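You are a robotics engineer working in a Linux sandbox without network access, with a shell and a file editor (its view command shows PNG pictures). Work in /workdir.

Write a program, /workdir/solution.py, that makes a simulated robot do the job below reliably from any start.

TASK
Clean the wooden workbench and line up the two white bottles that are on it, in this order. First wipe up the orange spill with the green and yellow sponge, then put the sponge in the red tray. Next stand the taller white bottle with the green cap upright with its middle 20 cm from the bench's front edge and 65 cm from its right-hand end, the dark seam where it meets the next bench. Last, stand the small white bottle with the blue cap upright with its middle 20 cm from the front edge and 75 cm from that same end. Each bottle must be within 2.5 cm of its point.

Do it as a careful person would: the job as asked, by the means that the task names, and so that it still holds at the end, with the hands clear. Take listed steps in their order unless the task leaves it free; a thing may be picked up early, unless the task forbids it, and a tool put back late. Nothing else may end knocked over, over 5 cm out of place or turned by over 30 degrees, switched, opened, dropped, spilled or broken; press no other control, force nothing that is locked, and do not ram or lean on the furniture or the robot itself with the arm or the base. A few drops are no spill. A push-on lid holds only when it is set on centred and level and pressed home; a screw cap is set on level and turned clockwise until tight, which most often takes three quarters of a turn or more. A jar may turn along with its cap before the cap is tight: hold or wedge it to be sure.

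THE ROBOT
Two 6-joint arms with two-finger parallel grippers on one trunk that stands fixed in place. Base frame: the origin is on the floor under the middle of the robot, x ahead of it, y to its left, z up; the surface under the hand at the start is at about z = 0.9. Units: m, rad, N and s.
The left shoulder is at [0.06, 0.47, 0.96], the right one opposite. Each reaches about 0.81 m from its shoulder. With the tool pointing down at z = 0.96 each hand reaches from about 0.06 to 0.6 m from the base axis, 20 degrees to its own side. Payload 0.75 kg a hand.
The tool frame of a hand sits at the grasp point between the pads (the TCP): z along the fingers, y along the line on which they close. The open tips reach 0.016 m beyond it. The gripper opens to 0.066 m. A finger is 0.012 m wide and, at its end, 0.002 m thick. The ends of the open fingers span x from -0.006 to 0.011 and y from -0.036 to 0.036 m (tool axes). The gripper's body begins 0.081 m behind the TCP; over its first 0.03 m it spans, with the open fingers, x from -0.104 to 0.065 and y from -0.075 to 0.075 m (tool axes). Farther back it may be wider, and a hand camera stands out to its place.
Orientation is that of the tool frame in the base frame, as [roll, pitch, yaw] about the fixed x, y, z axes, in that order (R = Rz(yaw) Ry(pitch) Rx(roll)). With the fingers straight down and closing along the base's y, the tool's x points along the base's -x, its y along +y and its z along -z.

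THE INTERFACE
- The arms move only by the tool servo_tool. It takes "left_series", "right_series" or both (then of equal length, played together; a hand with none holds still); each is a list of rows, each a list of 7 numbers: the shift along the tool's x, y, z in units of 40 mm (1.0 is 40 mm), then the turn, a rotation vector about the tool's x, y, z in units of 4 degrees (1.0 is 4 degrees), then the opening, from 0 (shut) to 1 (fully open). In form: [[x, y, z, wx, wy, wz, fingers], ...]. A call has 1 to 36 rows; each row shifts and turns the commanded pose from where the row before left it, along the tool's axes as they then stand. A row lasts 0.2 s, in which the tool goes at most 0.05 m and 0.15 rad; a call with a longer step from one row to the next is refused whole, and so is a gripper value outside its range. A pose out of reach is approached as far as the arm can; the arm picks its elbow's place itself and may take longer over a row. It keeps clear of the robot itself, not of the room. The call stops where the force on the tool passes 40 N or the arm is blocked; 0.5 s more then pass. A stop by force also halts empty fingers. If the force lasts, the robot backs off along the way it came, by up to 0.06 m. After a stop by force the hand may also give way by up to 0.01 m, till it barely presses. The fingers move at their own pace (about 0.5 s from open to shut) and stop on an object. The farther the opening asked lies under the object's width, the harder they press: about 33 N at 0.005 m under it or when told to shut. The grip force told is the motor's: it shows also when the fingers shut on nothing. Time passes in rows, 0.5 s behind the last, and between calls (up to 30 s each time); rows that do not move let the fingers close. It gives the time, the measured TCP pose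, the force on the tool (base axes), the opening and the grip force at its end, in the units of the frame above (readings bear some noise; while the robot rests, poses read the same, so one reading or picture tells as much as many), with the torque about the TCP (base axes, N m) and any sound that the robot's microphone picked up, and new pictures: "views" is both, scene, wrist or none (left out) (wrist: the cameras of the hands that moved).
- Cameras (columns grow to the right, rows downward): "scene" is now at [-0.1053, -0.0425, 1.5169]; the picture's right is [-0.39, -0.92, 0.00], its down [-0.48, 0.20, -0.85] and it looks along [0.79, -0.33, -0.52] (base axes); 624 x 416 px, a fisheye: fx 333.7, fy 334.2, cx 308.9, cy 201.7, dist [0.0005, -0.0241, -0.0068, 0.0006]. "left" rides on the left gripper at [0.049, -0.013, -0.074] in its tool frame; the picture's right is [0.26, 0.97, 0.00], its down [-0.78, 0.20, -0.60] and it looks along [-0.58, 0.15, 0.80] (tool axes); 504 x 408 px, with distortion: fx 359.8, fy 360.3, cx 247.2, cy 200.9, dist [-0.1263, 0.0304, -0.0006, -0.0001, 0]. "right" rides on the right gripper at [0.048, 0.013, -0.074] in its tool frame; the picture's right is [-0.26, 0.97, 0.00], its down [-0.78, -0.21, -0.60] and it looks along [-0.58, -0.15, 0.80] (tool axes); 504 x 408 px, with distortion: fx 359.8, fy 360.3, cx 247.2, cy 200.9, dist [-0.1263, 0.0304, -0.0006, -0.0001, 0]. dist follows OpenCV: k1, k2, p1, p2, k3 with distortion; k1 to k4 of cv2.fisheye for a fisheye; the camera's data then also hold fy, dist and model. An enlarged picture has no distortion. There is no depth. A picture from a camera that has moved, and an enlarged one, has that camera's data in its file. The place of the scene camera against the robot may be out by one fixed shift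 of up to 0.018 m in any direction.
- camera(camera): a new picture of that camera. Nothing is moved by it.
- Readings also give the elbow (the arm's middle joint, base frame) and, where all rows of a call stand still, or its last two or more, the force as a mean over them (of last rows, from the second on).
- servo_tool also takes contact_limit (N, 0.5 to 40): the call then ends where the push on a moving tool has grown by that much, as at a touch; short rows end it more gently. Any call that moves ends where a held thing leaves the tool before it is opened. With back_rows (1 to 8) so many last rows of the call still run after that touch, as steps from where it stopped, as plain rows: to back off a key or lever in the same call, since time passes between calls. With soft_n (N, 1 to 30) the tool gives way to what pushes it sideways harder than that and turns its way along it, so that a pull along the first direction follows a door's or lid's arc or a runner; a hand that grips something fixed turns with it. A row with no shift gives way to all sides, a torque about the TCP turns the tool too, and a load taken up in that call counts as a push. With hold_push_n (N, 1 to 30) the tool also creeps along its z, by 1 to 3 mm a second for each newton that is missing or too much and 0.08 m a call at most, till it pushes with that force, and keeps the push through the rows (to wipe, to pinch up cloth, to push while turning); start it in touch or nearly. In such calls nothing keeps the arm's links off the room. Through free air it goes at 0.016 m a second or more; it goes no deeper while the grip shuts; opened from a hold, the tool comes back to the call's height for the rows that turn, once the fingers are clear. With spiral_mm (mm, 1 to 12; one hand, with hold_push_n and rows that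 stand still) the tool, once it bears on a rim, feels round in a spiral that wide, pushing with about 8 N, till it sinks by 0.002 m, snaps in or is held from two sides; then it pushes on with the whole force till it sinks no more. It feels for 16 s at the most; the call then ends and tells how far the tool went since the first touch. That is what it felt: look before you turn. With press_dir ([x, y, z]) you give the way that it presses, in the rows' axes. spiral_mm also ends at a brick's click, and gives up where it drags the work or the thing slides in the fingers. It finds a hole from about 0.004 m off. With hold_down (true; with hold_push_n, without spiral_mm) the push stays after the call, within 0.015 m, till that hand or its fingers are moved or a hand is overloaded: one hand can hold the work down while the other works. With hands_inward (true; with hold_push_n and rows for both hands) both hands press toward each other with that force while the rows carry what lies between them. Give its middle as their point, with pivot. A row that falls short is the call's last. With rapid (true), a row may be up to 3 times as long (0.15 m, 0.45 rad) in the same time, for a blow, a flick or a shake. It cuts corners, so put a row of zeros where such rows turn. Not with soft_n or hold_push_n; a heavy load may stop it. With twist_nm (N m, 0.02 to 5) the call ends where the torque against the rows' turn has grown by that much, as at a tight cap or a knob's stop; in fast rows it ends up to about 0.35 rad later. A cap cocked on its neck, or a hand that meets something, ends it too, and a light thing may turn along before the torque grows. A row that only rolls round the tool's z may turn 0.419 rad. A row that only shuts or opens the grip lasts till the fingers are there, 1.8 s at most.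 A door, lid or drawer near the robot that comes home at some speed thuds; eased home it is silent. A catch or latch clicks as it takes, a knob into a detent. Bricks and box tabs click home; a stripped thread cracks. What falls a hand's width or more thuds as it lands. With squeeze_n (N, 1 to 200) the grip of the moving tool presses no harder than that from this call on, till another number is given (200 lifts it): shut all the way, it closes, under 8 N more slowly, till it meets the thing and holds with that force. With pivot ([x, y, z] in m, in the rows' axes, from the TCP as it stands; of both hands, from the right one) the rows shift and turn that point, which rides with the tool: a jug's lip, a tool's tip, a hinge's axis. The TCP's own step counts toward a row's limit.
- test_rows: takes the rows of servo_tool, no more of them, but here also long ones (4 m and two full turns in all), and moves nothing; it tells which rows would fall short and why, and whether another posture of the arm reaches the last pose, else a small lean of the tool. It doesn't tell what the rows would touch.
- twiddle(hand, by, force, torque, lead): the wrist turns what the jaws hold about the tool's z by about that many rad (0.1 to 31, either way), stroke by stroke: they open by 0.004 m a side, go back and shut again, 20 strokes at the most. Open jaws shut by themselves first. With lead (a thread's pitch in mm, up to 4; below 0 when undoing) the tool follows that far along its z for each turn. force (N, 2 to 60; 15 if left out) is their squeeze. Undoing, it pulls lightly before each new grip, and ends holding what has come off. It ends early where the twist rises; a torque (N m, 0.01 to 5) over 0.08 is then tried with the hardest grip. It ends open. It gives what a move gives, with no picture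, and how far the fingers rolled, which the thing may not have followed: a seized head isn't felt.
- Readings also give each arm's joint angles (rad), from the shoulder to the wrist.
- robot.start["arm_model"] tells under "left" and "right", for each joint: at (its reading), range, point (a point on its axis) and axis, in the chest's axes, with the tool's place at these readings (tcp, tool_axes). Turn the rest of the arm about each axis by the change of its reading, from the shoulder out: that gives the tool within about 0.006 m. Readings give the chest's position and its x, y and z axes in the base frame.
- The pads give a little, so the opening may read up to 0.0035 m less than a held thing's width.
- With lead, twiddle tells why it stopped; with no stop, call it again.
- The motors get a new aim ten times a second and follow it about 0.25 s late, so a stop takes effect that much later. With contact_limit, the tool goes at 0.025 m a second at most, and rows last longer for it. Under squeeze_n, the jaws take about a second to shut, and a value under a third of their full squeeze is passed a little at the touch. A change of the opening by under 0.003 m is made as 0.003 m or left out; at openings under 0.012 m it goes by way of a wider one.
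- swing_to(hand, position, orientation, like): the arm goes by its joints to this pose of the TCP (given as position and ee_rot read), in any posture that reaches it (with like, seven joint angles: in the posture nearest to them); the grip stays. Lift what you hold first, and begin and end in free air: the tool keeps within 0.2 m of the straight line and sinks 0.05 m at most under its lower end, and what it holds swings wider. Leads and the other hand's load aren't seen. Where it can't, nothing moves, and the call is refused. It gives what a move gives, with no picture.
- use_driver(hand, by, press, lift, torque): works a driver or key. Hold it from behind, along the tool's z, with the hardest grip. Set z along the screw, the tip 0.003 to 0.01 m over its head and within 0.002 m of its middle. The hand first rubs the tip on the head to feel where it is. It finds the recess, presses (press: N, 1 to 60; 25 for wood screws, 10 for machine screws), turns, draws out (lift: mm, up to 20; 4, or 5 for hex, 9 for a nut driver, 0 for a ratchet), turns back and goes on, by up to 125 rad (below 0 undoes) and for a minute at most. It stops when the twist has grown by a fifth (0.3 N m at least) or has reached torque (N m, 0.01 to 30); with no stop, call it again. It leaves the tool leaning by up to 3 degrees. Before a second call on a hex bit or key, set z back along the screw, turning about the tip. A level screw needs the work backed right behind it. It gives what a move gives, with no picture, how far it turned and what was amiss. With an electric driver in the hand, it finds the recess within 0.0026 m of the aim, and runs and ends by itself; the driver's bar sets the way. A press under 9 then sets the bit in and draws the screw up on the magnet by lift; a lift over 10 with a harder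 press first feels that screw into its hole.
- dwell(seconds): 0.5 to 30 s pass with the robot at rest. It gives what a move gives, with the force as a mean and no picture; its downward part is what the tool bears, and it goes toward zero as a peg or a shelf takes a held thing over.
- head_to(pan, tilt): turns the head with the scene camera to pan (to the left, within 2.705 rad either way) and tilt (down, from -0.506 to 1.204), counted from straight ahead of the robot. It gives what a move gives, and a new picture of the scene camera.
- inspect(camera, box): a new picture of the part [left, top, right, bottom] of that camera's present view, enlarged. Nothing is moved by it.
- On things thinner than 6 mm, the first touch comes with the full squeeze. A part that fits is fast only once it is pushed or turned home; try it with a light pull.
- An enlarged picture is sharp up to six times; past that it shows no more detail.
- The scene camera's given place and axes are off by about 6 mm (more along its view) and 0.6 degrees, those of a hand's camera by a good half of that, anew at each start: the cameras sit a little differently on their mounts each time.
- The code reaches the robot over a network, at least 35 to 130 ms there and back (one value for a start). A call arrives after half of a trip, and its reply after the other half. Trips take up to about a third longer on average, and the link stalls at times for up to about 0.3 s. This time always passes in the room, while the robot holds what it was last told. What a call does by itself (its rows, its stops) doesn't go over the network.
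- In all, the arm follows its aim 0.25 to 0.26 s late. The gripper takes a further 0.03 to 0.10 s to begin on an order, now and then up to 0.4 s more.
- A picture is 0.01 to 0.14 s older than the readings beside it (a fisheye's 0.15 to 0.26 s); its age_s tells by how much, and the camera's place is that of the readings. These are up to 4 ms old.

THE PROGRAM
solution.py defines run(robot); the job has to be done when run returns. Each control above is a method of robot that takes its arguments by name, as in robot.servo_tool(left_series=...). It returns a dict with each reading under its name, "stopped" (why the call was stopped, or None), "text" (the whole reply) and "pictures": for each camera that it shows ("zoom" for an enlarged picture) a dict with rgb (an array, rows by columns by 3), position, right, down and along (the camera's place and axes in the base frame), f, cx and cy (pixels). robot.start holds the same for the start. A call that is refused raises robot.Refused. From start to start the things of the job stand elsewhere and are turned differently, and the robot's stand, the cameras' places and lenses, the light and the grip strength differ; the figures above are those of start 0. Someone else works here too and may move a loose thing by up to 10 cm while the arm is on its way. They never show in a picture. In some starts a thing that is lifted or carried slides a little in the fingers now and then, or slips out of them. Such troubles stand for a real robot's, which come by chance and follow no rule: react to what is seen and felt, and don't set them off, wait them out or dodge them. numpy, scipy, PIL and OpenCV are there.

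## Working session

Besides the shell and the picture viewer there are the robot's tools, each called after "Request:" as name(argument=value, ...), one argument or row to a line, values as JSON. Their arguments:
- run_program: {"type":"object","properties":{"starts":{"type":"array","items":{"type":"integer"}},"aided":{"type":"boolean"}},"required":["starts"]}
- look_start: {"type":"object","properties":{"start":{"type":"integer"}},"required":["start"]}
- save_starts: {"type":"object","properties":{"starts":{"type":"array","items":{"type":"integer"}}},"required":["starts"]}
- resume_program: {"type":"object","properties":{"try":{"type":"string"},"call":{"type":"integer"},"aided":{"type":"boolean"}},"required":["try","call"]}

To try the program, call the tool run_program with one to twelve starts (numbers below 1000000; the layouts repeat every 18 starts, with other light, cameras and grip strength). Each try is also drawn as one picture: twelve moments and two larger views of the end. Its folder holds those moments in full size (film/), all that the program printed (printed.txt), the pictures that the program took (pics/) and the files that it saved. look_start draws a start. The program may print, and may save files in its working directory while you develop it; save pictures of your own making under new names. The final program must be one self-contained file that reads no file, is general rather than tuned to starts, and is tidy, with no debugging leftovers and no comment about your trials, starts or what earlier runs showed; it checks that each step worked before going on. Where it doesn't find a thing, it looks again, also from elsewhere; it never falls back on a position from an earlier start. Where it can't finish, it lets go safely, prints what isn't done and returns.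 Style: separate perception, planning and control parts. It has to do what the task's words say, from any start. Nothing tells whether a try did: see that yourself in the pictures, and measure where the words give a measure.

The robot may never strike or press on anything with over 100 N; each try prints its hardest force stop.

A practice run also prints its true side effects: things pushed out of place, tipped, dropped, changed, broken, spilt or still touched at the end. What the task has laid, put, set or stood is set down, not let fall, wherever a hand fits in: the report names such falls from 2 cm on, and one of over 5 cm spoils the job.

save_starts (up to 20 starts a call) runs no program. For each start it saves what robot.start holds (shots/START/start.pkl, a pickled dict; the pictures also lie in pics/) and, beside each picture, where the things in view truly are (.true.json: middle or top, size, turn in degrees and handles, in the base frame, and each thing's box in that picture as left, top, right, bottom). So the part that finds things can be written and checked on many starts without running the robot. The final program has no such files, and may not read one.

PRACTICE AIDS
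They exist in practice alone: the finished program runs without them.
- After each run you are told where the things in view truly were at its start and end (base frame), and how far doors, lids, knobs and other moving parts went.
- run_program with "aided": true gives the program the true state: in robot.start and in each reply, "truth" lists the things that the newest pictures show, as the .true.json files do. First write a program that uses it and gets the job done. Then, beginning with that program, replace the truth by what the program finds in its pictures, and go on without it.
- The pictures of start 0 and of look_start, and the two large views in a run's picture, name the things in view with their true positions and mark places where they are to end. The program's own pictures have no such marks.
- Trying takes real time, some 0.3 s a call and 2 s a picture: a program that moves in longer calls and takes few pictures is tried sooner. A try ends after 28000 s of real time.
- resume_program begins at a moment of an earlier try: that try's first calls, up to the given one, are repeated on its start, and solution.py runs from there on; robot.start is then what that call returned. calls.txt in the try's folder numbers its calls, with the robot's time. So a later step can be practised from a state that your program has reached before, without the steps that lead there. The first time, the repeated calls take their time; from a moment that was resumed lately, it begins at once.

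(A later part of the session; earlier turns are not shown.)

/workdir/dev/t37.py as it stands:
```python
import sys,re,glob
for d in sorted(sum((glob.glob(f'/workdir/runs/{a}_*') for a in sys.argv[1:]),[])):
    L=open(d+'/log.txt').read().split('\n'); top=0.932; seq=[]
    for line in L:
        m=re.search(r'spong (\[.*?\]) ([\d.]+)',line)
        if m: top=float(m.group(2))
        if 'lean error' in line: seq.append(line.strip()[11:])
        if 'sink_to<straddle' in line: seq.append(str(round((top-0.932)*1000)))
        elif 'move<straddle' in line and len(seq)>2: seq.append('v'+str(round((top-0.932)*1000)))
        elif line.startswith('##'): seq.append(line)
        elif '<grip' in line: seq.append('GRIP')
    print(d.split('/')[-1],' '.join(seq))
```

Request:
run_program(
  starts=[1027,1010,1011,1012,1014,1015,1016,1017,1018,1019,1020,1025],
  aided=true,
)

```text
start 1027: the program ran to its end; ended at 190 s after 156 calls; force stops 0; side effects: none; picture: runs/053_start1027/film.png
truly, at the start (base frame, m): sponge middle [0.261, 0.021, 0.916]; red tray middle [0.45, -0.18, 0.922], turned 90.0 degrees; tyre sealant bottle middle [0.428, 0.266, 0.965], turned -68.0 degrees; tyre bench top top [0.368, 0.12, 0.9], turned -90.0 degrees; thread lock bottle middle [0.323, 0.281, 0.945], turned -138.0 degrees; tube patch middle [0.3, -0.22, 0.901], turned 90.0 degrees; tube patch middle [0.32, -0.26, 0.901], turned 90.0 degrees; tube patch middle [0.3, -0.3, 0.901], turned 90.0 degrees; air hose middle [0.637, 0.143, 0.912]; rubber mallet middle [0.545, 0.42, 0.929], turned 90.0 degrees
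truly, at the end (base frame, m): sponge middle [0.464, -0.207, 0.92]; red tray middle [0.452, -0.18, 0.922], turned 90.0 degrees; tyre sealant bottle middle [0.42, 0.018, 0.965], turned -72.0 degrees; tyre bench top top [0.368, 0.12, 0.9], turned -90.0 degrees; thread lock bottle middle [0.422, 0.117, 0.945], turned -160.0 degrees; half-filled inner tube middle [0.4, -0.48, 0.915], turned 130.0 degrees; tube patch middle [0.3, -0.3, 0.901], turned 90.0 degrees; half-filled inner tube middle [0.36, -0.75, 0.915], turned 130.0 degrees; rubber mallet middle [0.545, 0.42, 0.929], turned 90.0 degrees; tube patch middle [0.32, -0.26, 0.901], turned 90.0 degrees; scooter wheel middle [0.37, 0.72, 0.925], turned -70.0 degrees; patch press power switch middle [0.58, -0.555, 0.924], turned to -0.0 degrees (shut 0.0, open 50.0); patch press start button middle [0.593, -0.5, 0.93], slid to -0.0 (shut 0.0, open 0.003); tube patch middle [0.3, -0.22, 0.901], turned 90.0 degrees
truly, parts that move: patch press power switch turns from 0 (shut) to 50 (open) degrees: -0 at the start, -0 to -0 on the way, -0 at the end; patch press start button slides from 0 (shut) to 3 (open) mm: -0 at the start, -0 to -0 on the way, -0 at the end; tyre inflator vent button slides from 0 (shut) to 3 (open) mm: -0 at the start, -0 to -0 on the way, -0 at the end; tyre inflator fill button slides from 0 (shut) to 3 (open) mm: -0 at the start, -0 to -0 on the way, -0 at the end; tyre inflator pressure dial turns from 0 (shut) to 120 (open) degrees: -0 at the start, -0 to -0 on the way, -0 at the end; bead breaker lever turns from 0 (shut) to 70 (open) degrees: -0 at the start, -0 to -0 on the way, -0 at the end; compressor power switch turns from 0 (shut) to 50 (open) degrees: -0 at the start, -0 to -0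 on the way, -0 at the end
The job is done.

start 1010: the program ran to its end; ended at 149 s after 136 calls; force stops 0; side effects: none; picture: runs/053_start1010/film.png
truly, at the start (base frame, m): sponge middle [0.449, -0.091, 0.916]; red tray middle [0.455, -0.283, 0.922], turned 74.0 degrees; tyre sealant bottle middle [0.457, 0.163, 0.965], turned 166.0 degrees; tyre bench top top [0.368, 0.07, 0.9], turned -90.0 degrees; thread lock bottle middle [0.356, 0.157, 0.945], turned 57.0 degrees; tube patch middle [0.3, -0.27, 0.901], turned 90.0 degrees; tube patch middle [0.32, -0.31, 0.901], turned 90.0 degrees; tube patch middle [0.3, -0.35, 0.901], turned 90.0 degrees; air hose middle [0.637, 0.093, 0.912]; rubber mallet middle [0.545, 0.37, 0.929], turned 90.0 degrees
truly, at the end (base frame, m): sponge middle [0.454, -0.287, 0.92]; red tray middle [0.455, -0.283, 0.922], turned 74.0 degrees; tyre sealant bottle middle [0.421, -0.03, 0.965], turned 146.0 degrees; tyre bench top top [0.368, 0.07, 0.9], turned -90.0 degrees; thread lock bottle middle [0.423, 0.068, 0.945], turned 39.0 degrees; half-filled inner tube middle [0.4, -0.53, 0.915], turned 130.0 degrees; tube patch middle [0.3, -0.35, 0.901], turned 90.0 degrees; tube patch middle [0.32, -0.31, 0.901], turned 90.0 degrees; scooter wheel middle [0.37, 0.67, 0.925], turned -70.0 degrees; tube patch middle [0.3, -0.27, 0.901], turned 90.0 degrees; rubber mallet middle [0.545, 0.37, 0.929], turned 90.0 degrees; half-filled inner tube middle [0.36, -0.8, 0.915], turned 130.0 degrees; patch press start button middle [0.593, -0.55, 0.93], slid to -0.0 (shut 0.0, open 0.003); patch press power switch middle [0.58, -0.605, 0.924], turned to -0.0 degrees (shut 0.0, open 50.0)
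truly, parts that move: patch press start button slides from 0 (shut) to 3 (open) mm: -0 at the start, -0 to -0 on the way, -0 at the end; patch press power switch turns from 0 (shut) to 50 (open) degrees: -0 at the start, -0 to -0 on the way, -0 at the end; bead breaker lever turns from 0 (shut) to 70 (open) degrees: -0 at the start, -0 to -0 on the way, -0 at the end; tyre inflator vent button slides from 0 (shut) to 3 (open) mm: -0 at the start, -0 to -0 on the way, -0 at the end; tyre inflator fill button slides from 0 (shut) to 3 (open) mm: -0 at the start, -0 to -0 on the way, -0 at the end; tyre inflator pressure dial turns from 0 (shut) to 120 (open) degrees: -0 at the start, -0 to -0 on the way, -0 at the end; compressor power switch turns from 0 (shut) to 50 (open) degrees: -0 at the start, -0 to -0 on the way, -0 at the end
The job is done.

start 1011: the program ran to its end; ended at 172 s after 145 calls; force stops 0; side effects: none; picture: runs/053_start1011/film.png
truly, at the start (base frame, m): sponge middle [0.272, -0.16, 0.916]; red tray middle [0.446, -0.335, 0.922], turned -94.0 degrees; tyre sealant bottle middle [0.433, 0.192, 0.965], turned 91.0 degrees; tyre bench top top [0.368, 0.02, 0.9], turned -90.0 degrees; thread lock bottle middle [0.365, 0.185, 0.945], turned 148.0 degrees; tube patch middle [0.3, -0.32, 0.901], turned 90.0 degrees; tube patch middle [0.32, -0.36, 0.901], turned 90.0 degrees; tube patch middle [0.3, -0.4, 0.901], turned 90.0 degrees; air hose middle [0.637, 0.043, 0.912]; air chuck middle [0.71, -0.085, 0.957], turned -90.0 degrees; rubber mallet middle [0.545, 0.32, 0.929], turned 90.0 degrees
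truly, at the end (base frame, m): sponge middle [0.443, -0.352, 0.92]; red tray middle [0.446, -0.335, 0.922], turned -94.0 degrees; tyre sealant bottle middle [0.408, -0.079, 0.965], turned 157.0 degrees; tyre bench top top [0.368, 0.02, 0.9], turned -90.0 degrees; thread lock bottle middle [0.417, 0.011, 0.945], turned 158.0 degrees; half-filled inner tube middle [0.4, -0.58, 0.915], turned 130.0 degrees; tube patch middle [0.3, -0.4, 0.901], turned 90.0 degrees; scooter wheel middle [0.37, 0.62, 0.925], turned -70.0 degrees; tube patch middle [0.32, -0.36, 0.901], turned 90.0 degrees; tube patch middle [0.3, -0.32, 0.901], turned 90.0 degrees; rubber mallet middle [0.545, 0.32, 0.929], turned 90.0 degrees; patch press start button middle [0.593, -0.6, 0.93], slid to -0.0 (shut 0.0, open 0.003); patch press power switch middle [0.58, -0.655, 0.924], turned to -0.0 degrees (shut 0.0, open 50.0); half-filled inner tube middle [0.36, -0.85, 0.915], turned 130.0 degrees
truly, parts that move: patch press start button slides from 0 (shut) to 3 (open) mm: -0 at the start, -0 to -0 on the way, -0 at the end; patch press power switch turns from 0 (shut) to 50 (open) degrees: -0 at the start, -0 to -0 on the way, -0 at the end; tyre inflator vent button slides from 0 (shut) to 3 (open) mm: -0 at the start, -0 to -0 on the way, -0 at the end; tyre inflator fill button slides from 0 (shut) to 3 (open) mm: -0 at the start, -0 to -0 on the way, -0 at the end; tyre inflator pressure dial turns from 0 (shut) to 120 (open) degrees: -0 at the start, -0 to -0 on the way, -0 at the end; bead breaker lever turns from 0 (shut) to 70 (open) degrees: -0 at the start, -0 to -0 on the way, -0 at the end; compressor power switch turns from 0 (shut) to 50 (open) degrees: -0 at the start, -0 to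 -0 on the way, -0 at the end; compressor drain valve turns from 0 (shut) to 90 (open) degrees: -0 at the start, -0 to -0 on the way, -0 at the end
The job is done.

start 1012: the program ran to its end; ended at 166 s after 141 calls; force stops 0; side effects: none; picture: runs/053_start1012/film.png
truly, at the start (base frame, m): sponge middle [0.324, -0.212, 0.916]; red tray middle [0.468, -0.333, 0.922], turned 180.0 degrees; tyre sealant bottle middle [0.426, 0.131, 0.965], turned -106.0 degrees; tyre bench top top [0.368, 0.02, 0.9], turned -90.0 degrees; thread lock bottle middle [0.365, 0.122, 0.945], turned -98.0 degrees; tube patch middle [0.3, -0.32, 0.901], turned 90.0 degrees; tube patch middle [0.32, -0.36, 0.901], turned 90.0 degrees; tube patch middle [0.3, -0.4, 0.901], turned 90.0 degrees; air hose middle [0.637, 0.043, 0.912]; half-filled inner tube middle [0.4, -0.58, 0.915], turned 130.0 degrees
truly, at the end (base frame, m): sponge middle [0.486, -0.332, 0.92]; red tray middle [0.468, -0.333, 0.922], turned 180.0 degrees; tyre sealant bottle middle [0.411, -0.082, 0.965], turned -39.0 degrees; tyre bench top top [0.368, 0.02, 0.9], turned -90.0 degrees; thread lock bottle middle [0.422, 0.015, 0.945], turned -103.0 degrees; half-filled inner tube middle [0.4, -0.58, 0.915], turned 130.0 degrees; tube patch middle [0.3, -0.4, 0.901], turned 90.0 degrees; scooter wheel middle [0.37, 0.62, 0.925], turned -70.0 degrees; tube patch middle [0.32, -0.36, 0.901], turned 90.0 degrees; tube patch middle [0.3, -0.32, 0.901], turned 90.0 degrees; rubber mallet middle [0.545, 0.32, 0.929], turned 90.0 degrees; patch press start button middle [0.593, -0.6, 0.93], slid to -0.0 (shut 0.0, open 0.003); patch press power switch middle [0.58, -0.655,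 0.924], turned to -0.0 degrees (shut 0.0, open 50.0); half-filled inner tube middle [0.36, -0.85, 0.915], turned 130.0 degrees
truly, parts that move: patch press start button slides from 0 (shut) to 3 (open) mm: -0 at the start, -0 to -0 on the way, -0 at the end; patch press power switch turns from 0 (shut) to 50 (open) degrees: -0 at the start, -0 to -0 on the way, -0 at the end; tyre inflator vent button slides from 0 (shut) to 3 (open) mm: -0 at the start, -0 to -0 on the way, -0 at the end; tyre inflator fill button slides from 0 (shut) to 3 (open) mm: -0 at the start, -0 to -0 on the way, -0 at the end; tyre inflator pressure dial turns from 0 (shut) to 120 (open) degrees: -0 at the start, -0 to -0 on the way, -0 at the end; bead breaker lever turns from 0 (shut) to 70 (open) degrees: -0 at the start, -0 to -0 on the way, -0 at the end; compressor power switch turns from 0 (shut) to 50 (open) degrees: -0 at the start, -0 to -0 on the way, -0 at the end; compressor drain valve turns from 0 (shut) to 90 (open) degrees: -0 at the start, -0 to -0 on the way, -0 at the end
The job is done.

start 1014: the program ran to its end; ended at 157 s after 138 calls; force stops 0; side effects: none; picture: runs/053_start1014/film.png
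truly, at the start (base frame, m): sponge middle [0.351, -0.063, 0.916]; red tray middle [0.481, -0.232, 0.922], turned -9.0 degrees; tyre sealant bottle middle [0.502, 0.095, 0.965], turned -90.0 degrees; tyre bench top top [0.418, 0.02, 0.9], turned -90.0 degrees; thread lock bottle middle [0.317, 0.088, 0.945], turned 66.0 degrees; tube patch middle [0.35, -0.32, 0.901], turned 90.0 degrees; tube patch middle [0.37, -0.36, 0.901], turned 90.0 degrees; tube patch middle [0.35, -0.4, 0.901], turned 90.0 degrees
truly, at the end (base frame, m): sponge middle [0.475, -0.235, 0.92]; red tray middle [0.481, -0.232, 0.922], turned -9.0 degrees; tyre sealant bottle middle [0.472, -0.084, 0.965], turned -68.0 degrees; tyre bench top top [0.418, 0.02, 0.9], turned -90.0 degrees; thread lock bottle middle [0.468, 0.017, 0.945], turned 63.0 degrees; tube patch middle [0.35, -0.4, 0.901], turned 90.0 degrees; half-filled inner tube middle [0.45, -0.58, 0.915], turned 130.0 degrees; tube patch middle [0.37, -0.36, 0.901], turned 90.0 degrees; scooter wheel middle [0.42, 0.62, 0.925], turned -70.0 degrees; tube patch middle [0.35, -0.32, 0.901], turned 90.0 degrees; rubber mallet middle [0.595, 0.32, 0.929], turned 90.0 degrees; half-filled inner tube middle [0.41, -0.85, 0.915], turned 130.0 degrees; patch press start button middle [0.643, -0.6, 0.93], slid to -0.0 (shut 0.0, open 0.003); patch press power switch middle [0.631, -0.655, 0.924], turned to -0.0 degrees (shut 0.0, open 50.0)
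truly, parts that move: patch press start button slides from 0 (shut) to 3 (open) mm: -0 at the start, -0 to -0 on the way, -0 at the end; patch press power switch turns from 0 (shut) to 50 (open) degrees: -0 at the start, -0 to -0 on the way, -0 at the end; tyre inflator vent button slides from 0 (shut) to 3 (open) mm: -0 at the start, -0 to -0 on the way, -0 at the end; tyre inflator fill button slides from 0 (shut) to 3 (open) mm: -0 at the start, -0 to -0 on the way, -0 at the end; tyre inflator pressure dial turns from 0 (shut) to 120 (open) degrees: -0 at the start, -0 to -0 on the way, -0 at the end; bead breaker lever turns from 0 (shut) to 70 (open) degrees: -0 at the start, -0 to -0 on the way, -0 at the end; compressor power switch turns from 0 (shut) to 50 (open) degrees: -0 at the start, -0 to -0 on the way, -0 at the end
The job is done.

start 1015: the program ran to its end; ended at 180 s after 143 calls; force stops 0; side effects: none; picture: runs/053_start1015/film.png
truly, at the start (base frame, m): sponge middle [0.3, -0.16, 0.916]; red tray middle [0.454, -0.326, 0.922], turned -70.0 degrees; tyre sealant bottle middle [0.426, 0.099, 0.965], turned 60.0 degrees; tyre bench top top [0.368, 0.02, 0.9], turned -90.0 degrees; thread lock bottle middle [0.304, 0.106, 0.945], turned -68.0 degrees; tube patch middle [0.3, -0.32, 0.901], turned 90.0 degrees; tube patch middle [0.32, -0.36, 0.901], turned 90.0 degrees; tube patch middle [0.3, -0.4, 0.901], turned 90.0 degrees; air hose middle [0.637, 0.043, 0.912]; air chuck middle [0.71, -0.085, 0.957], turned -90.0 degrees
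truly, at the end (base frame, m): sponge middle [0.457, -0.326, 0.92]; red tray middle [0.454, -0.326, 0.922], turned -70.0 degrees; tyre sealant bottle middle [0.421, -0.079, 0.965], turned 75.0 degrees; tyre bench top top [0.368, 0.02, 0.9], turned -90.0 degrees; thread lock bottle middle [0.419, 0.016, 0.945], turned -49.0 degrees; half-filled inner tube middle [0.4, -0.58, 0.915], turned 130.0 degrees; tube patch middle [0.3, -0.4, 0.901], turned 90.0 degrees; scooter wheel middle [0.37, 0.62, 0.925], turned -70.0 degrees; tube patch middle [0.32, -0.36, 0.901], turned 90.0 degrees; tube patch middle [0.3, -0.32, 0.901], turned 90.0 degrees; rubber mallet middle [0.545, 0.32, 0.929], turned 90.0 degrees; patch press start button middle [0.593, -0.6, 0.93], slid to -0.0 (shut 0.0, open 0.003); patch press power switch middle [0.58, -0.655, 0.924], turned to -0.0 degrees (shut 0.0, open 50.0); half-filled inner tube middle [0.36, -0.85, 0.915], turned 130.0 degrees
truly, parts that move: patch press start button slides from 0 (shut) to 3 (open) mm: -0 at the start, -0 to -0 on the way, -0 at the end; patch press power switch turns from 0 (shut) to 50 (open) degrees: -0 at the start, -0 to -0 on the way, -0 at the end; tyre inflator vent button slides from 0 (shut) to 3 (open) mm: -0 at the start, -0 to -0 on the way, -0 at the end; tyre inflator fill button slides from 0 (shut) to 3 (open) mm: -0 at the start, -0 to -0 on the way, -0 at the end; tyre inflator pressure dial turns from 0 (shut) to 120 (open) degrees: -0 at the start, -0 to -0 on the way, -0 at the end; bead breaker lever turns from 0 (shut) to 70 (open) degrees: -0 at the start, -0 to -0 on the way, -0 at the end
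The job is done.

start 1016: the program ran to its end; ended at 157 s after 140 calls; force stops 1, the hardest at 40 N; side effects: none; picture: runs/053_start1016/film.png
truly, at the start (base frame, m): sponge middle [0.316, -0.14, 0.916]; red tray middle [0.481, -0.149, 0.922], turned -180.0 degrees; tyre sealant bottle middle [0.483, 0.178, 0.965], turned -26.0 degrees; tyre bench top top [0.418, 0.07, 0.9], turned -90.0 degrees; thread lock bottle middle [0.401, 0.179, 0.945], turned -2.0 degrees; tube patch middle [0.35, -0.27, 0.901], turned 90.0 degrees; tube patch middle [0.37, -0.31, 0.901], turned 90.0 degrees; tube patch middle [0.35, -0.35, 0.901], turned 90.0 degrees; air hose middle [0.687, 0.093, 0.912]; rubber mallet middle [0.595, 0.37, 0.929], turned 90.0 degrees
truly, at the end (base frame, m): sponge middle [0.485, -0.151, 0.92]; red tray middle [0.481, -0.149, 0.922], turned -180.0 degrees; tyre sealant bottle middle [0.471, -0.033, 0.965], turned 11.0 degrees; tyre bench top top [0.418, 0.07, 0.9], turned -90.0 degrees; thread lock bottle middle [0.47, 0.066, 0.945], turned -1.0 degrees; half-filled inner tube middle [0.45, -0.53, 0.915], turned 130.0 degrees; tube patch middle [0.35, -0.35, 0.901], turned 90.0 degrees; scooter wheel middle [0.42, 0.67, 0.925], turned -70.0 degrees; tube patch middle [0.37, -0.31, 0.901], turned 90.0 degrees; tube patch middle [0.35, -0.27, 0.901], turned 90.0 degrees; half-filled inner tube middle [0.41, -0.8, 0.915], turned 130.0 degrees; rubber mallet middle [0.595, 0.37, 0.929], turned 90.0 degrees; patch press power switch middle [0.63, -0.605, 0.924], turned to -0.0 degrees (shut 0.0, open 50.0); patch press start button middle [0.643, -0.55, 0.93], slid to -0.0 (shut 0.0, open 0.003)
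truly, parts that move: patch press power switch turns from 0 (shut) to 50 (open) degrees: -0 at the start, -0 to -0 on the way, -0 at the end; patch press start button slides from 0 (shut) to 3 (open) mm: -0 at the start, -0 to -0 on the way, -0 at the end; tyre inflator vent button slides from 0 (shut) to 3 (open) mm: -0 at the start, -0 to -0 on the way, -0 at the end; tyre inflator fill button slides from 0 (shut) to 3 (open) mm: -0 at the start, -0 to -0 on the way, -0 at the end; tyre inflator pressure dial turns from 0 (shut) to 120 (open) degrees: -0 at the start, -0 to -0 on the way, -0 at the end; bead breaker lever turns from 0 (shut) to 70 (open) degrees: -0 at the start, -0 to -0 on the way, -0 at the end; compressor power switch turns from 0 (shut) to 50 (open) degrees: -0 at the start, -0 to -0 on the way, -0 at the end
The job is done.

start 1017: the program ran to its end; ended at 157 s after 139 calls; force stops 0; side effects: none; picture: runs/053_start1017/film.png
truly, at the start (base frame, m): sponge middle [0.41, -0.147, 0.916]; red tray middle [0.525, -0.343, 0.922], turned 91.0 degrees; tyre sealant bottle middle [0.489, 0.169, 0.965], turned 92.0 degrees; tyre bench top top [0.418, 0.02, 0.9], turned -90.0 degrees; thread lock bottle middle [0.429, 0.196, 0.945], turned 52.0 degrees; tube patch middle [0.35, -0.32, 0.901], turned 90.0 degrees; tube patch middle [0.37, -0.36, 0.901], turned 90.0 degrees; tube patch middle [0.35, -0.4, 0.901], turned 90.0 degrees
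truly, at the end (base frame, m): sponge middle [0.527, -0.341, 0.92]; red tray middle [0.524, -0.35, 0.922], turned 91.0 degrees; tyre sealant bottle middle [0.467, -0.081, 0.965], turned 44.0 degrees; tyre bench top top [0.418, 0.02, 0.9], turned -90.0 degrees; thread lock bottle middle [0.469, 0.016, 0.945], turned 41.0 degrees; tube patch middle [0.35, -0.4, 0.901], turned 90.0 degrees; half-filled inner tube middle [0.45, -0.58, 0.915], turned 130.0 degrees; tube patch middle [0.37, -0.36, 0.901], turned 90.0 degrees; scooter wheel middle [0.42, 0.62, 0.925], turned -70.0 degrees; tube patch middle [0.35, -0.32, 0.901], turned 90.0 degrees; rubber mallet middle [0.595, 0.32, 0.929], turned 90.0 degrees; half-filled inner tube middle [0.41, -0.85, 0.915], turned 130.0 degrees; patch press start button middle [0.643, -0.6, 0.93], slid to -0.0 (shut 0.0, open 0.003)
truly, parts that move: patch press start button slides from 0 (shut) to 3 (open) mm: -0 at the start, -0 to -0 on the way, -0 at the end; patch press power switch turns from 0 (shut) to 50 (open) degrees: -0 at the start, -0 to -0 on the way, -0 at the end; tyre inflator vent button slides from 0 (shut) to 3 (open) mm: -0 at the start, -0 to -0 on the way, -0 at the end; tyre inflator fill button slides from 0 (shut) to 3 (open) mm: -0 at the start, -0 to -0 on the way, -0 at the end; tyre inflator pressure dial turns from 0 (shut) to 120 (open) degrees: -0 at the start, -0 to -0 on the way, -0 at the end; bead breaker lever turns from 0 (shut) to 70 (open) degrees: -0 at the start, -0 to -0 on the way, -0 at the end; compressor power switch turns from 0 (shut) to 50 (open) degrees: -0 at the start, -0 to -0 on the way, -0 at the end
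The job is done.

start 1018: the program ran to its end; ended at 163 s after 138 calls; force stops 0; side effects: none; picture: runs/053_start1018/film.png
truly, at the start (base frame, m): sponge middle [0.405, -0.148, 0.916]; red tray middle [0.447, -0.337, 0.922], turned 167.0 degrees; tyre sealant bottle middle [0.441, 0.126, 0.965], turned 99.0 degrees; tyre bench top top [0.368, 0.02, 0.9], turned -90.0 degrees; thread lock bottle middle [0.261, 0.155, 0.945], turned -34.0 degrees; tube patch middle [0.3, -0.32, 0.901], turned 90.0 degrees; tube patch middle [0.32, -0.36, 0.901], turned 90.0 degrees; tube patch middle [0.3, -0.4, 0.901], turned 90.0 degrees; air hose middle [0.637, 0.043, 0.912]; air chuck middle [0.71, -0.085, 0.957], turned -90.0 degrees
truly, at the end (base frame, m): sponge middle [0.457, -0.34, 0.92]; red tray middle [0.447, -0.337, 0.922], turned 167.0 degrees; tyre sealant bottle middle [0.421, -0.078, 0.965], turned 111.0 degrees; tyre bench top top [0.368, 0.02, 0.9], turned -90.0 degrees; thread lock bottle middle [0.425, 0.01, 0.945], turned -87.0 degrees; half-filled inner tube middle [0.4, -0.58, 0.915], turned 130.0 degrees; tube patch middle [0.3, -0.4, 0.901], turned 90.0 degrees; scooter wheel middle [0.37, 0.62, 0.925], turned -70.0 degrees; tube patch middle [0.32, -0.36, 0.901], turned 90.0 degrees; tube patch middle [0.3, -0.32, 0.901], turned 90.0 degrees; rubber mallet middle [0.545, 0.32, 0.929], turned 90.0 degrees; patch press start button middle [0.593, -0.6, 0.93], slid to -0.0 (shut 0.0, open 0.003); patch press power switch middle [0.58, -0.655, 0.924], turned to -0.0 degrees (shut 0.0, open 50.0); half-filled inner tube middle [0.36, -0.85, 0.915], turned 130.0 degrees
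truly, parts that move: patch press start button slides from 0 (shut) to 3 (open) mm: -0 at the start, -0 to -0 on the way, -0 at the end; patch press power switch turns from 0 (shut) to 50 (open) degrees: -0 at the start, -0 to -0 on the way, -0 at the end; tyre inflator vent button slides from 0 (shut) to 3 (open) mm: -0 at the start, -0 to -0 on the way, -0 at the end; tyre inflator fill button slides from 0 (shut) to 3 (open) mm: -0 at the start, -0 to -0 on the way, -0 at the end; tyre inflator pressure dial turns from 0 (shut) to 120 (open) degrees: -0 at the start, -0 to -0 on the way, -0 at the end; bead breaker lever turns from 0 (shut) to 70 (open) degrees: -0 at the start, -0 to -0 on the way, -0 at the end; compressor power switch turns from 0 (shut) to 50 (open) degrees: -0 at the start, -0 to -0 on the way, -0 at the end
The job is done.

start 1019: the program ran to its end; ended at 164 s after 140 calls; force stops 0; side effects: none; picture: runs/053_start1019/film.png
truly, at the start (base frame, m): sponge middle [0.282, -0.176, 0.916]; red tray middle [0.456, -0.243, 0.922], turned -107.0 degrees; tyre sealant bottle middle [0.422, 0.122, 0.965], turned -136.0 degrees; tyre bench top top [0.368, 0.02, 0.9], turned -90.0 degrees; thread lock bottle middle [0.321, 0.107, 0.945], turned 114.0 degrees; tube patch middle [0.3, -0.32, 0.901], turned 90.0 degrees; tube patch middle [0.32, -0.36, 0.901], turned 90.0 degrees; tube patch middle [0.3, -0.4, 0.901], turned 90.0 degrees; air hose middle [0.637, 0.043, 0.912]; air chuck middle [0.71, -0.085, 0.957], turned -90.0 degrees
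truly, at the end (base frame, m): sponge middle [0.45, -0.255, 0.92]; red tray middle [0.456, -0.243, 0.922], turned -107.0 degrees; tyre sealant bottle middle [0.423, -0.079, 0.965], turned -119.0 degrees; tyre bench top top [0.368, 0.02, 0.9], turned -90.0 degrees; thread lock bottle middle [0.421, 0.019, 0.945], turned 106.0 degrees; half-filled inner tube middle [0.4, -0.58, 0.915], turned 130.0 degrees; tube patch middle [0.3, -0.4, 0.901], turned 90.0 degrees; scooter wheel middle [0.37, 0.62, 0.925], turned -70.0 degrees; tube patch middle [0.32, -0.36, 0.901], turned 90.0 degrees; tube patch middle [0.3, -0.32, 0.901], turned 90.0 degrees; rubber mallet middle [0.545, 0.32, 0.929], turned 90.0 degrees; patch press start button middle [0.593, -0.6, 0.93], slid to -0.0 (shut 0.0, open 0.003); patch press power switch middle [0.58, -0.655, 0.924], turned to -0.0 degrees (shut 0.0, open 50.0); half-filled inner tube middle [0.36, -0.85, 0.915], turned 130.0 degrees
truly, parts that move: patch press start button slides from 0 (shut) to 3 (open) mm: -0 at the start, -0 to -0 on the way, -0 at the end; patch press power switch turns from 0 (shut) to 50 (open) degrees: -0 at the start, -0 to -0 on the way, -0 at the end; tyre inflator vent button slides from 0 (shut) to 3 (open) mm: -0 at the start, -0 to -0 on the way, -0 at the end; tyre inflator fill button slides from 0 (shut) to 3 (open) mm: -0 at the start, -0 to -0 on the way, -0 at the end; tyre inflator pressure dial turns from 0 (shut) to 120 (open) degrees: -0 at the start, -0 to -0 on the way, -0 at the end; bead breaker lever turns from 0 (shut) to 70 (open) degrees: -0 at the start, -0 to -0 on the way, -0 at the end; compressor power switch turns from 0 (shut) to 50 (open) degrees: -0 at the start, -0 to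 -0 on the way, -0 at the end
The job is done.

start 1020: the program ran to its end; ended at 160 s after 139 calls; force stops 0; side effects: none; picture: runs/053_start1020/film.png
truly, at the start (base frame, m): sponge middle [0.26, -0.168, 0.916]; red tray middle [0.438, -0.292, 0.922], turned 86.0 degrees; tyre sealant bottle middle [0.445, 0.058, 0.965], turned -90.0 degrees; tyre bench top top [0.368, -0.03, 0.9], turned -90.0 degrees; thread lock bottle middle [0.309, 0.077, 0.945], turned 145.0 degrees; tube patch middle [0.3, -0.37, 0.901], turned 90.0 degrees; tube patch middle [0.32, -0.41, 0.901], turned 90.0 degrees; tube patch middle [0.3, -0.45, 0.901], turned 90.0 degrees; air hose middle [0.637, -0.007, 0.912]; rubber mallet middle [0.545, 0.27, 0.929], turned 90.0 degrees
truly, at the end (base frame, m): sponge middle [0.44, -0.291, 0.92]; red tray middle [0.438, -0.292, 0.922], turned 86.0 degrees; tyre sealant bottle middle [0.421, -0.129, 0.965], turned -112.0 degrees; tyre bench top top [0.368, -0.03, 0.9], turned -90.0 degrees; thread lock bottle middle [0.417, -0.035, 0.945], turned 151.0 degrees; tube patch middle [0.3, -0.45, 0.901], turned 90.0 degrees; scooter wheel middle [0.37, 0.57, 0.925], turned -70.0 degrees; tube patch middle [0.32, -0.41, 0.901], turned 90.0 degrees; half-filled inner tube middle [0.4, -0.63, 0.915], turned 130.0 degrees; tube patch middle [0.3, -0.37, 0.901], turned 90.0 degrees; rubber mallet middle [0.545, 0.27, 0.929], turned 90.0 degrees; patch press start button middle [0.593, -0.65, 0.93], slid to -0.0 (shut 0.0, open 0.003); patch press power switch middle [0.58, -0.705, 0.924], turned to -0.0 degrees (shut 0.0, open 50.0)
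truly, parts that move: patch press start button slides from 0 (shut) to 3 (open) mm: -0 at the start, -0 to -0 on the way, -0 at the end; patch press power switch turns from 0 (shut) to 50 (open) degrees: -0 at the start, -0 to -0 on the way, -0 at the end; tyre inflator vent button slides from 0 (shut) to 3 (open) mm: -0 at the start, -0 to -0 on the way, -0 at the end; tyre inflator fill button slides from 0 (shut) to 3 (open) mm: -0 at the start, -0 to -0 on the way, -0 at the end; tyre inflator pressure dial turns from 0 (shut) to 120 (open) degrees: -0 at the start, -0 to -0 on the way, -0 at the end; bead breaker lever turns from 0 (shut) to 70 (open) degrees: -0 at the start, -0 to -0 on the way, -0 at the end; compressor power switch turns from 0 (shut) to 50 (open) degrees: -0 at the start, -0 to -0 on the way, -0 at the end
The job is done.

start 1025: the program ran to its end; ended at 172 s after 145 calls; force stops 0; side effects: none; picture: runs/053_start1025/film.png
truly, at the start (base frame, m): sponge middle [0.363, -0.283, 0.916]; red tray middle [0.504, -0.294, 0.922], turned 101.0 degrees; tyre sealant bottle middle [0.473, 0.062, 0.965], turned 25.0 degrees; tyre bench top top [0.418, -0.03, 0.9], turned -90.0 degrees; thread lock bottle middle [0.287, 0.089, 0.945], turned 155.0 degrees; tube patch middle [0.35, -0.37, 0.901], turned 90.0 degrees; tube patch middle [0.37, -0.41, 0.901], turned 90.0 degrees; tube patch middle [0.35, -0.45, 0.901], turned 90.0 degrees; half-filled inner tube middle [0.45, -0.63, 0.915], turned 130.0 degrees
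truly, at the end (base frame, m): sponge middle [0.507, -0.305, 0.92]; red tray middle [0.504, -0.294, 0.922], turned 101.0 degrees; tyre sealant bottle middle [0.465, -0.127, 0.965], turned 2.0 degrees; tyre bench top top [0.418, -0.03, 0.9], turned -90.0 degrees; thread lock bottle middle [0.468, -0.031, 0.945], turned 138.0 degrees; tube patch middle [0.35, -0.45, 0.901], turned 90.0 degrees; tube patch middle [0.37, -0.41, 0.901], turned 90.0 degrees; scooter wheel middle [0.42, 0.57, 0.925], turned -70.0 degrees; tube patch middle [0.35, -0.37, 0.901], turned 90.0 degrees; half-filled inner tube middle [0.45, -0.63, 0.915], turned 130.0 degrees; rubber mallet middle [0.595, 0.27, 0.929], turned 90.0 degrees
truly, parts that move: patch press start button slides from 0 (shut) to 3 (open) mm: -0 at the start, -0 to -0 on the way, -0 at the end; patch press power switch turns from 0 (shut) to 50 (open) degrees: -0 at the start, -0 to -0 on the way, -0 at the end; tyre inflator vent button slides from 0 (shut) to 3 (open) mm: -0 at the start, -0 to -0 on the way, -0 at the end; tyre inflator fill button slides from 0 (shut) to 3 (open) mm: -0 at the start, -0 to -0 on the way, -0 at the end; tyre inflator pressure dial turns from 0 (shut) to 120 (open) degrees: -0 at the start, -0 to -0 on the way, -0 at the end; bead breaker lever turns from 0 (shut) to 70 (open) degrees: -0 at the start, -0 to -0 on the way, -0 at the end
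The job is done.
```

```bash
cd /workdir/dev; python3 t37.py 053 | sed 's/ GRIP.*## The job is done.//' ; python3 ev.py 053 | grep -v "held\|The job" | cut -c1-150 | head -70
```

```text
053_start1010 1 [1.0, -0.4, 1.3] 0 0 0 0 0 0 v0
053_start1011 1 [-1.9, -2.1, -2.5] 0 0 0 0 0 0 v0
053_start1012 1 [0.0, 1.1, -0.6] 0 0 0 0 0 0 v0
053_start1014 1 [0.5, 0.1, 0.7] 0 0 0 0 0 0 v0
053_start1015 1 [-0.2, -0.4, -0.3] 0 0 0 0 0 0 0 v0
053_start1016 1 [-0.2, 3.4, 3.1] 0 0 0 3 8 12 10 v0
053_start1017 1 [4.0, -4.0, -1.2] 0 0 0 0 0 0 v0
053_start1018 1 [-0.5, 2.6, 3.8] 0 0 0 0 0 0 v0
053_start1019 1 [-1.0, 0.5, 2.0] 0 0 1 1 0 0 v0
053_start1020 1 [2.0, 0.8, 0.5] 0 0 0 0 0 0 v0
053_start1025 1 [-0.6, -1.2, 4.8] 0 0 0 0 0 0 v0
053_start1027 1 [7.4, -5.1, -8.5] 0 0 0 1 0 0 v0
== 053_start1010
== 053_start1011
   sight sponge tool-axes shift [5.6,-2.8,-1.2] turn [0.2,0.9,-0.5] in-tool [30.5,-1.4,55.9] corr [2.9,1.6,-2.8] 
   sight tall bottle tool-axes shift [-17.3,4.2,-11.3] turn [-0.5,-3.4,0.6] in-tool [28.5,2.1,111.6] corr [0.0,0.
   90 ser move<bring l4 | tall  [0.472,0.046,0.986] 5
   91 ser move<bring l4 | tall  [0.441,-0.023,0.988] 7
   92 ser move<bring l4 | tall  [0.41,-0.096,1.002] 10
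   93 ser move<bring l1 | tall  [0.41,-0.094,1.0] 10
   94 ins zoom<notice_moves | tall  [0.41,-0.094,0.999] 10
== 053_start1012
== 053_start1014
   61 ser move<leave_sponge r4 | spong [0.46,-0.231,0.931] 0.958
   63 ser move<leave_sponge r5 | spong [0.472,-0.235,0.924] 0.943
   sight sponge tool-axes shift [2.1,-3.4,-1.3] turn [2.9,-0.1,6.0] in-tool [29.4,-3.3,52.8] corr [-1.2,-0.0,-3.7
== 053_start1015
   sight sponge tool-axes shift [7.1,0.2,-6.1] turn [-0.4,-0.2,0.2] in-tool [11.4,0.5,52.9] corr [9.6,-0.2,-7.2] 
   sight small bottle tool-axes shift [-2.7,3.9,-4.9] turn [-0.6,0.9,0.1] in-tool [28.6,3.9,74.0] corr [-1.2,12.3
   126 ser move<bring l4 | small [0.42,0.021,0.96] 5
   127 ser move<bring l1 | small [0.419,0.02,0.96] 5
   128 ins zoom<notice_moves | small [0.419,0.019,0.96] 5
== 053_start1016
   46 ser rub<rub_over r15 | STOP stopped in row 15 (right hand): the force on the tool passed its limit at 40 N (the r
== 053_start1017
   sight sponge tool-axes shift [-6.4,3.0,-0.4] turn [-0.2,-1.2,-2.1] in-tool [1.1,29.6,66.9] corr [-2.1,-2.6,-10
   59 ser set_fingers<let_go r2 | red t [0.526,-0.349,0.922] 0
   sight sponge tool-axes shift [-3.0,-1.7,-2.4] turn [4.0,-3.0,-6.4] in-tool [24.6,-2.7,52.6] corr [-2.1,-2.6,-1
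== 053_start1018
   59 ser set_fingers<let_go r2 | spong [0.457,-0.339,0.92] 0.936
   sight sponge tool-axes shift [5.9,-1.3,3.1] turn [-0.6,3.4,-0.4] in-tool [29.6,-0.2,58.8] corr [-0.6,2.5,1.9] 
   sight small bottle tool-axes shift [4.4,-0.7,-6.6] turn [0.3,1.3,0.4] in-tool [33.5,-0.7,70.8] corr [7.9,7.1,-
   118 ser rise<take l2 | small [0.26,0.155,0.96] 2
   119 ser set_fingers<rise l2 | small [0.255,0.158,0.95] 18
   120 ser move<bring l4 | small [0.281,0.101,0.98] 19
   121 ser move<bring l4 | small [0.32,0.049,1.001] 19
   122 ser move<bring l4 | small [0.399,0.03,1.004] 21
   123 ser move<bring l4 | small [0.419,0.026,0.959] 21
   124 ins zoom<notice_moves | small [0.419,0.026,0.958] 21
   126 ser lower<set_down l2 | small [0.42,0.026,0.948] 21
   127 ser lower<set_down l3 | small [0.42,0.025,0.948] 20
   128 ser lower<set_down l3 | small [0.419,0.026,0.948] 21
   129 ser lower<set_down l3 | small [0.418,0.026,0.948] 21
   130 ser set_fingers<let_go l2 | small [0.427,0.017,0.947] 9
   131 ser park<clear_hands l6 | small [0.425,0.01,0.945] 0
== 053_start1019
== 053_start1020
== 053_start1025
   sight sponge tool-axes shift [7.7,-2.9,3.9] turn [2.3,3.4,-1.6] in-tool [37.5,-3.8,59.5] corr [2.4,1.1,-1.9] [
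== 053_start1027
   sight sponge tool-axes shift [-10.5,5.5,-8.0] turn [-1.6,-2.2,-0.5] in-tool [-1.7,33.4,57.6] corr [9.1,-6.0,-7
   80 ser lower<set_down r7 | red t [0.452,-0.18,0.922] 0
   sight sponge tool-axes shift [-7.3,-6.0,-2.4] turn [-2.4,-3.0,1.3] in-tool [25.2,-4.1,50.1] corr [9.1,-6.0,-7.
```

```bash
cd /workdir/dev; sed -n '/lean error/,/<grip/p' ../runs/053_start1016/log.txt | cut -c1-170; echo; grep -n -A22 "^114 " ../runs/053_start1018/log.txt | cut -c1-200; grep "held" ../runs/053_*/log.txt | grep -v STOP | sed 's/.*start//' | cut -c1-150
```

```text
    lean error 1 [-0.2, 3.4, 3.1]
22 ser move<straddle r3 t22 p[0.303, -0.13, 0.967] F[-4.4, -12.3, -0.6] g0.066/0.0
23 ser move<straddle r4 t23 p[0.303, -0.126, 0.949] F[0.4, 1.9, 7.4] g0.066/0.1
24 ser sink_to<straddle r3 t24 p[0.308, -0.132, 0.943] F[3.8, 12.3, 0.2] g0.066/0.1
25 ser sink_to<straddle r2 t25 p[0.314, -0.138, 0.94] F[5.4, 14.5, -1.7] g0.066/0.0
26 ser sink_to<straddle r3 t27 p[0.319, -0.142, 0.938] F[6.0, 13.5, -1.9] g0.066/0.0 | spong [0.32, -0.144, 0.916] 0.932
27 ser sink_to<straddle r3 t28 p[0.323, -0.145, 0.939] F[0.3, 2.0, -5.3] g0.066/0.0 | spong [0.322, -0.145, 0.917] 0.935
28 ser sink_to<straddle r3 t29 p[0.328, -0.145, 0.94] F[3.3, 5.9, -2.9] g0.066/0.0 | spong [0.325, -0.145, 0.919] 0.94
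29 ser sink_to<straddle r4 t30 p[0.333, -0.148, 0.942] F[-9.8, -8.4, -1.8] g0.066/0.1 | spong [0.326, -0.147, 0.921] 0.944
30 ser sink_to<straddle r2 t31 p[0.332, -0.148, 0.94] F[0.3, 2.2, 8.0] g0.066/0.2 | spong [0.326, -0.147, 0.92] 0.942
31 ser move<straddle r4 t33 p[0.331, -0.149, 0.921] F[0.3, 2.0, 6.0] g0.066/0.0 | spong [0.326, -0.148, 0.916] 0.932
32 cam view<straddle
33 ser set_fingers<grip r2 t35 p[0.331, -0.149, 0.921] F[-1.4, 0.1, -0.5] g0.029/13.4 STOP stopped in row 2 (right hand): the held thing left the tool; the commanded pose

126:114 ser move<reach_for l1 t136 p[0.239, 0.163, 0.975] F[-3.6, 9.1, -1.5] g0.066/0.1
127-115 cam view<sight
128-    sight small bottle tool-axes shift [4.4, -0.7, -6.6] turn [0.3, 1.3, 0.4] in-tool [33.5, -0.7, 70.8] corr [7.9, 7.1, -8.9] [0.6, 2.9, -1.0]
129-116 ser reach_for<take l5 t138 p[0.263, 0.147, 0.94] F[-6.6, 11.9, 0.6] g0.066/0.0
130-117 ser set_fingers<grip l2 t139 p[0.264, 0.146, 0.941] F[-4.8, 6.5, 2.5] g0.028/22.8 | small [0.263, 0.156, 0.946] 0
131-118 ser rise<take l2 t140 p[0.262, 0.145, 0.956] F[0.9, 0.3, -10.9] g0.029/0.7 | small [0.26, 0.155, 0.96] 2
132-119 ser set_fingers<rise l2 t141 p[0.262, 0.145, 0.957] F[0.5, -4.2, -8.3] g0.026/21.5 | small [0.255, 0.158, 0.95] 18
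133-120 ser move<bring l4 t142 p[0.287, 0.086, 0.985] F[-7.1, 11.2, -0.8] g0.026/22.3 | small [0.281, 0.101, 0.98] 19
134-121 ser move<bring l4 t144 p[0.324, 0.035, 1.005] F[-7.8, 12.7, -1.3] g0.026/22.6 | small [0.32, 0.049, 1.001] 19
135-122 ser move<bring l4 t146 p[0.4, 0.016, 1.006] F[-13.2, 13.0, -3.5] g0.026/21.8 | small [0.399, 0.03, 1.004] 21
136-123 ser move<bring l4 t147 p[0.419, 0.011, 0.96] F[2.6, -3.8, 6.4] g0.026/22.3 | small [0.419, 0.026, 0.959] 21
137-124 ins zoom<notice_moves | small [0.419, 0.026, 0.958] 21
138-125 ins zoom<sight_bottle_held_by
139-    held small bottle NONE
140-126 ser lower<set_down l2 t148 p[0.42, 0.011, 0.949] F[6.9, -4.8, 11.6] g0.026/22.2 | small [0.42, 0.026, 0.948] 21
141-127 ser lower<set_down l3 t149 p[0.42, 0.01, 0.949] F[3.9, -1.8, 10.7] g0.026/21.9 | small [0.42, 0.025, 0.948] 20
142-128 ser lower<set_down l3 t151 p[0.419, 0.011, 0.949] F[10.8, -8.1, 13.6] g0.026/22.3 | small [0.419, 0.026, 0.948] 21
143-129 ser lower<set_down l3 t152 p[0.418, 0.011, 0.949] F[11.0, -6.9, 17.2] g0.026/21.6 | small [0.418, 0.026, 0.948] 21
144-130 ser set_fingers<let_go l2 t153 p[0.409, 0.015, 0.923] F[0.9, -2.9, 5.7] g0.066/0.0 | small [0.427, 0.017, 0.947] 9
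145-131 ser park<clear_hands l6 t155 p[0.392, 0.065, 0.98] F[12.6, -13.1, -3.0] g0.066/0.0 | small [0.425, 0.01, 0.945] 0
146-132 ser park<clear_hands l5 t157 p[0.392, 0.067, 1.12] F[-0.1, -0.2, -9.9] g0.066/0.0
147-133 ser park<clear_hands l15 t160 p[0.268, 0.452, 1.15] F[3.5, -2.0, -7.0] g0.066/0.1
148-134 ins zoom<survey
1010/log.txt:94 ins zoom<sight_bottle_held_by | tall  [0.418, -0.03, 0.983] 0
1010/log.txt:    held tall bottle shift [4.2, 1.7, -3.3] lean [-0.7, 0.0] err [6.0, -3.9, -3.4] true tilt 0
1010/log.txt:123 ins zoom<sight_bottle_held_by
1010/log.txt:    held small bottle shift [4.1, 1.6, 1.0] lean [-0.2, 1.6] err [4.2, -2.0, -1.4] true tilt 1
1011/log.txt:95 ins zoom<sight_bottle_held_by
1011/log.txt:    held tall bottle shift [7.5, -12.2, 3.4] lean [-6.8, 2.1] err [18.8, -3.0, -13.3] true tilt 10
1011/log.txt:131 ins zoom<sight_bottle_held_by
1011/log.txt:    held small bottle shift [3.3, -5.4, 1.7] lean [-1.8, 2.4] err [7.5, 0.7, -4.2] true tilt 3
1012/log.txt:93 ins zoom<sight_bottle_held_by
1012/log.txt:    held tall bottle shift [7.9, -8.7, -0.3] lean [0.3, 2.5] err [13.7, -0.7, -8.4] true tilt 3
1012/log.txt:128 ins zoom<sight_bottle_held_by
1012/log.txt:    held small bottle shift [4.1, 0.6, -1.3] lean [-1.0, -0.3] err [6.4, 0.8, -2.2] true tilt 1
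1014/log.txt:93 ins zoom<sight_bottle_held_by
1014/log.txt:    held tall bottle shift [5.4, 11.7, -0.1] lean [-0.7, -3.1] err [0.6, 0.3, 2.7] true tilt 3
1014/log.txt:124 ins zoom<sight_bottle_held_by
1014/log.txt:    held small bottle shift [4.2, -0.7, -4.0] lean [-0.0, -0.3] err [6.3, -0.1, -3.7] true tilt 1
1015/log.txt:99 ins zoom<sight_bottle_held_by
1015/log.txt:    held tall bottle shift [-0.3, -2.1, 0.6] lean [1.2, 0.4] err [1.5, -0.7, 0.2] true tilt 1
1015/log.txt:129 ins zoom<sight_bottle_held_by
1015/log.txt:    held small bottle shift [-0.3, 1.8, -5.4] lean [-1.8, 5.5] err [2.6, 0.9, 0.3] true tilt 5
1016/log.txt:95 ins zoom<sight_bottle_held_by
1016/log.txt:    held tall bottle shift [0.0, -0.2, -0.1] lean [-2.1, 1.4] err [0.8, -1.4, 2.9] true tilt 3
1016/log.txt:127 ins zoom<sight_bottle_held_by
1016/log.txt:    held small bottle shift [-0.0, -0.9, 1.7] lean [-0.2, -1.3] err [3.8, -1.9, 1.2] true tilt 1
1017/log.txt:95 ins zoom<sight_bottle_held_by | tall  [0.467, -0.083, 0.983] 1
1017/log.txt:    held tall bottle shift [0.4, 2.8, 2.1] lean [1.0, -0.1] err [4.6, -2.3, 2.2] true tilt 1
1017/log.txt:125 ins zoom<sight_bottle_held_by
1017/log.txt:    held small bottle shift [4.2, 0.5, -2.2] lean [-0.7, 0.6] err [8.3, -1.7, -3.0] true tilt 0
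1018/log.txt:93 ins zoom<sight_bottle_held_by
1018/log.txt:    held tall bottle shift [0.3, 2.1, -1.3] lean [1.1, -0.9] err [-0.1, 1.3, 1.2] true tilt 1
1018/log.txt:125 ins zoom<sight_bottle_held_by
1018/log.txt:    held small bottle NONE
1019/log.txt:95 ins zoom<sight_bottle_held_by | tall  [0.422, -0.079, 0.985] 1
1019/log.txt:    held tall bottle shift [0.0, 2.4, 1.2] lean [-0.5, -1.8] err [-3.1, 0.3, 1.6] true tilt 1
1019/log.txt:126 ins zoom<sight_bottle_held_by
1019/log.txt:    held small bottle shift [3.7, -1.9, -2.4] lean [0.1, -0.4] err [2.7, -1.2, -4.0] true tilt 0
1020/log.txt:94 ins zoom<sight_bottle_held_by
1020/log.txt:    held tall bottle shift [5.0, 0.6, 0.8] lean [-0.3, -0.2] err [5.9, -3.2, -1.4] true tilt 1
1020/log.txt:125 ins zoom<sight_bottle_held_by
1020/log.txt:    held small bottle shift [2.6, -1.7, -3.1] lean [0.1, 0.5] err [6.2, -2.3, -2.6] true tilt 0
1025/log.txt:97 ins zoom<sight_bottle_held_by
1025/log.txt:    held tall bottle shift [-0.1, -2.1, -4.6] lean [1.6, -0.9] err [6.1, -3.7, -3.5] true tilt 2
1025/log.txt:130 ins zoom<sight_bottle_held_by | small [0.468, -0.033, 0.963] 2
1025/log.txt:    held small bottle shift [-0.0, -0.0, -0.0] lean [-0.4, 1.3] err [3.6, -1.1, -2.0] true tilt 2
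1027/log.txt:114 ins zoom<sight_bottle_held_by
1027/log.txt:    held tall bottle shift [0.5, -0.6, 0.8] lean [0.3, -0.6] err [1.5, -0.6, 0.5] true tilt 1
1027/log.txt:143 ins zoom<sight_bottle_held_by
1027/log.txt:    held small bottle shift [4.0, 1.3, -0.3] lean [-0.9, -0.2] err [4.4, 0.5, -2.2] true tilt 0
```

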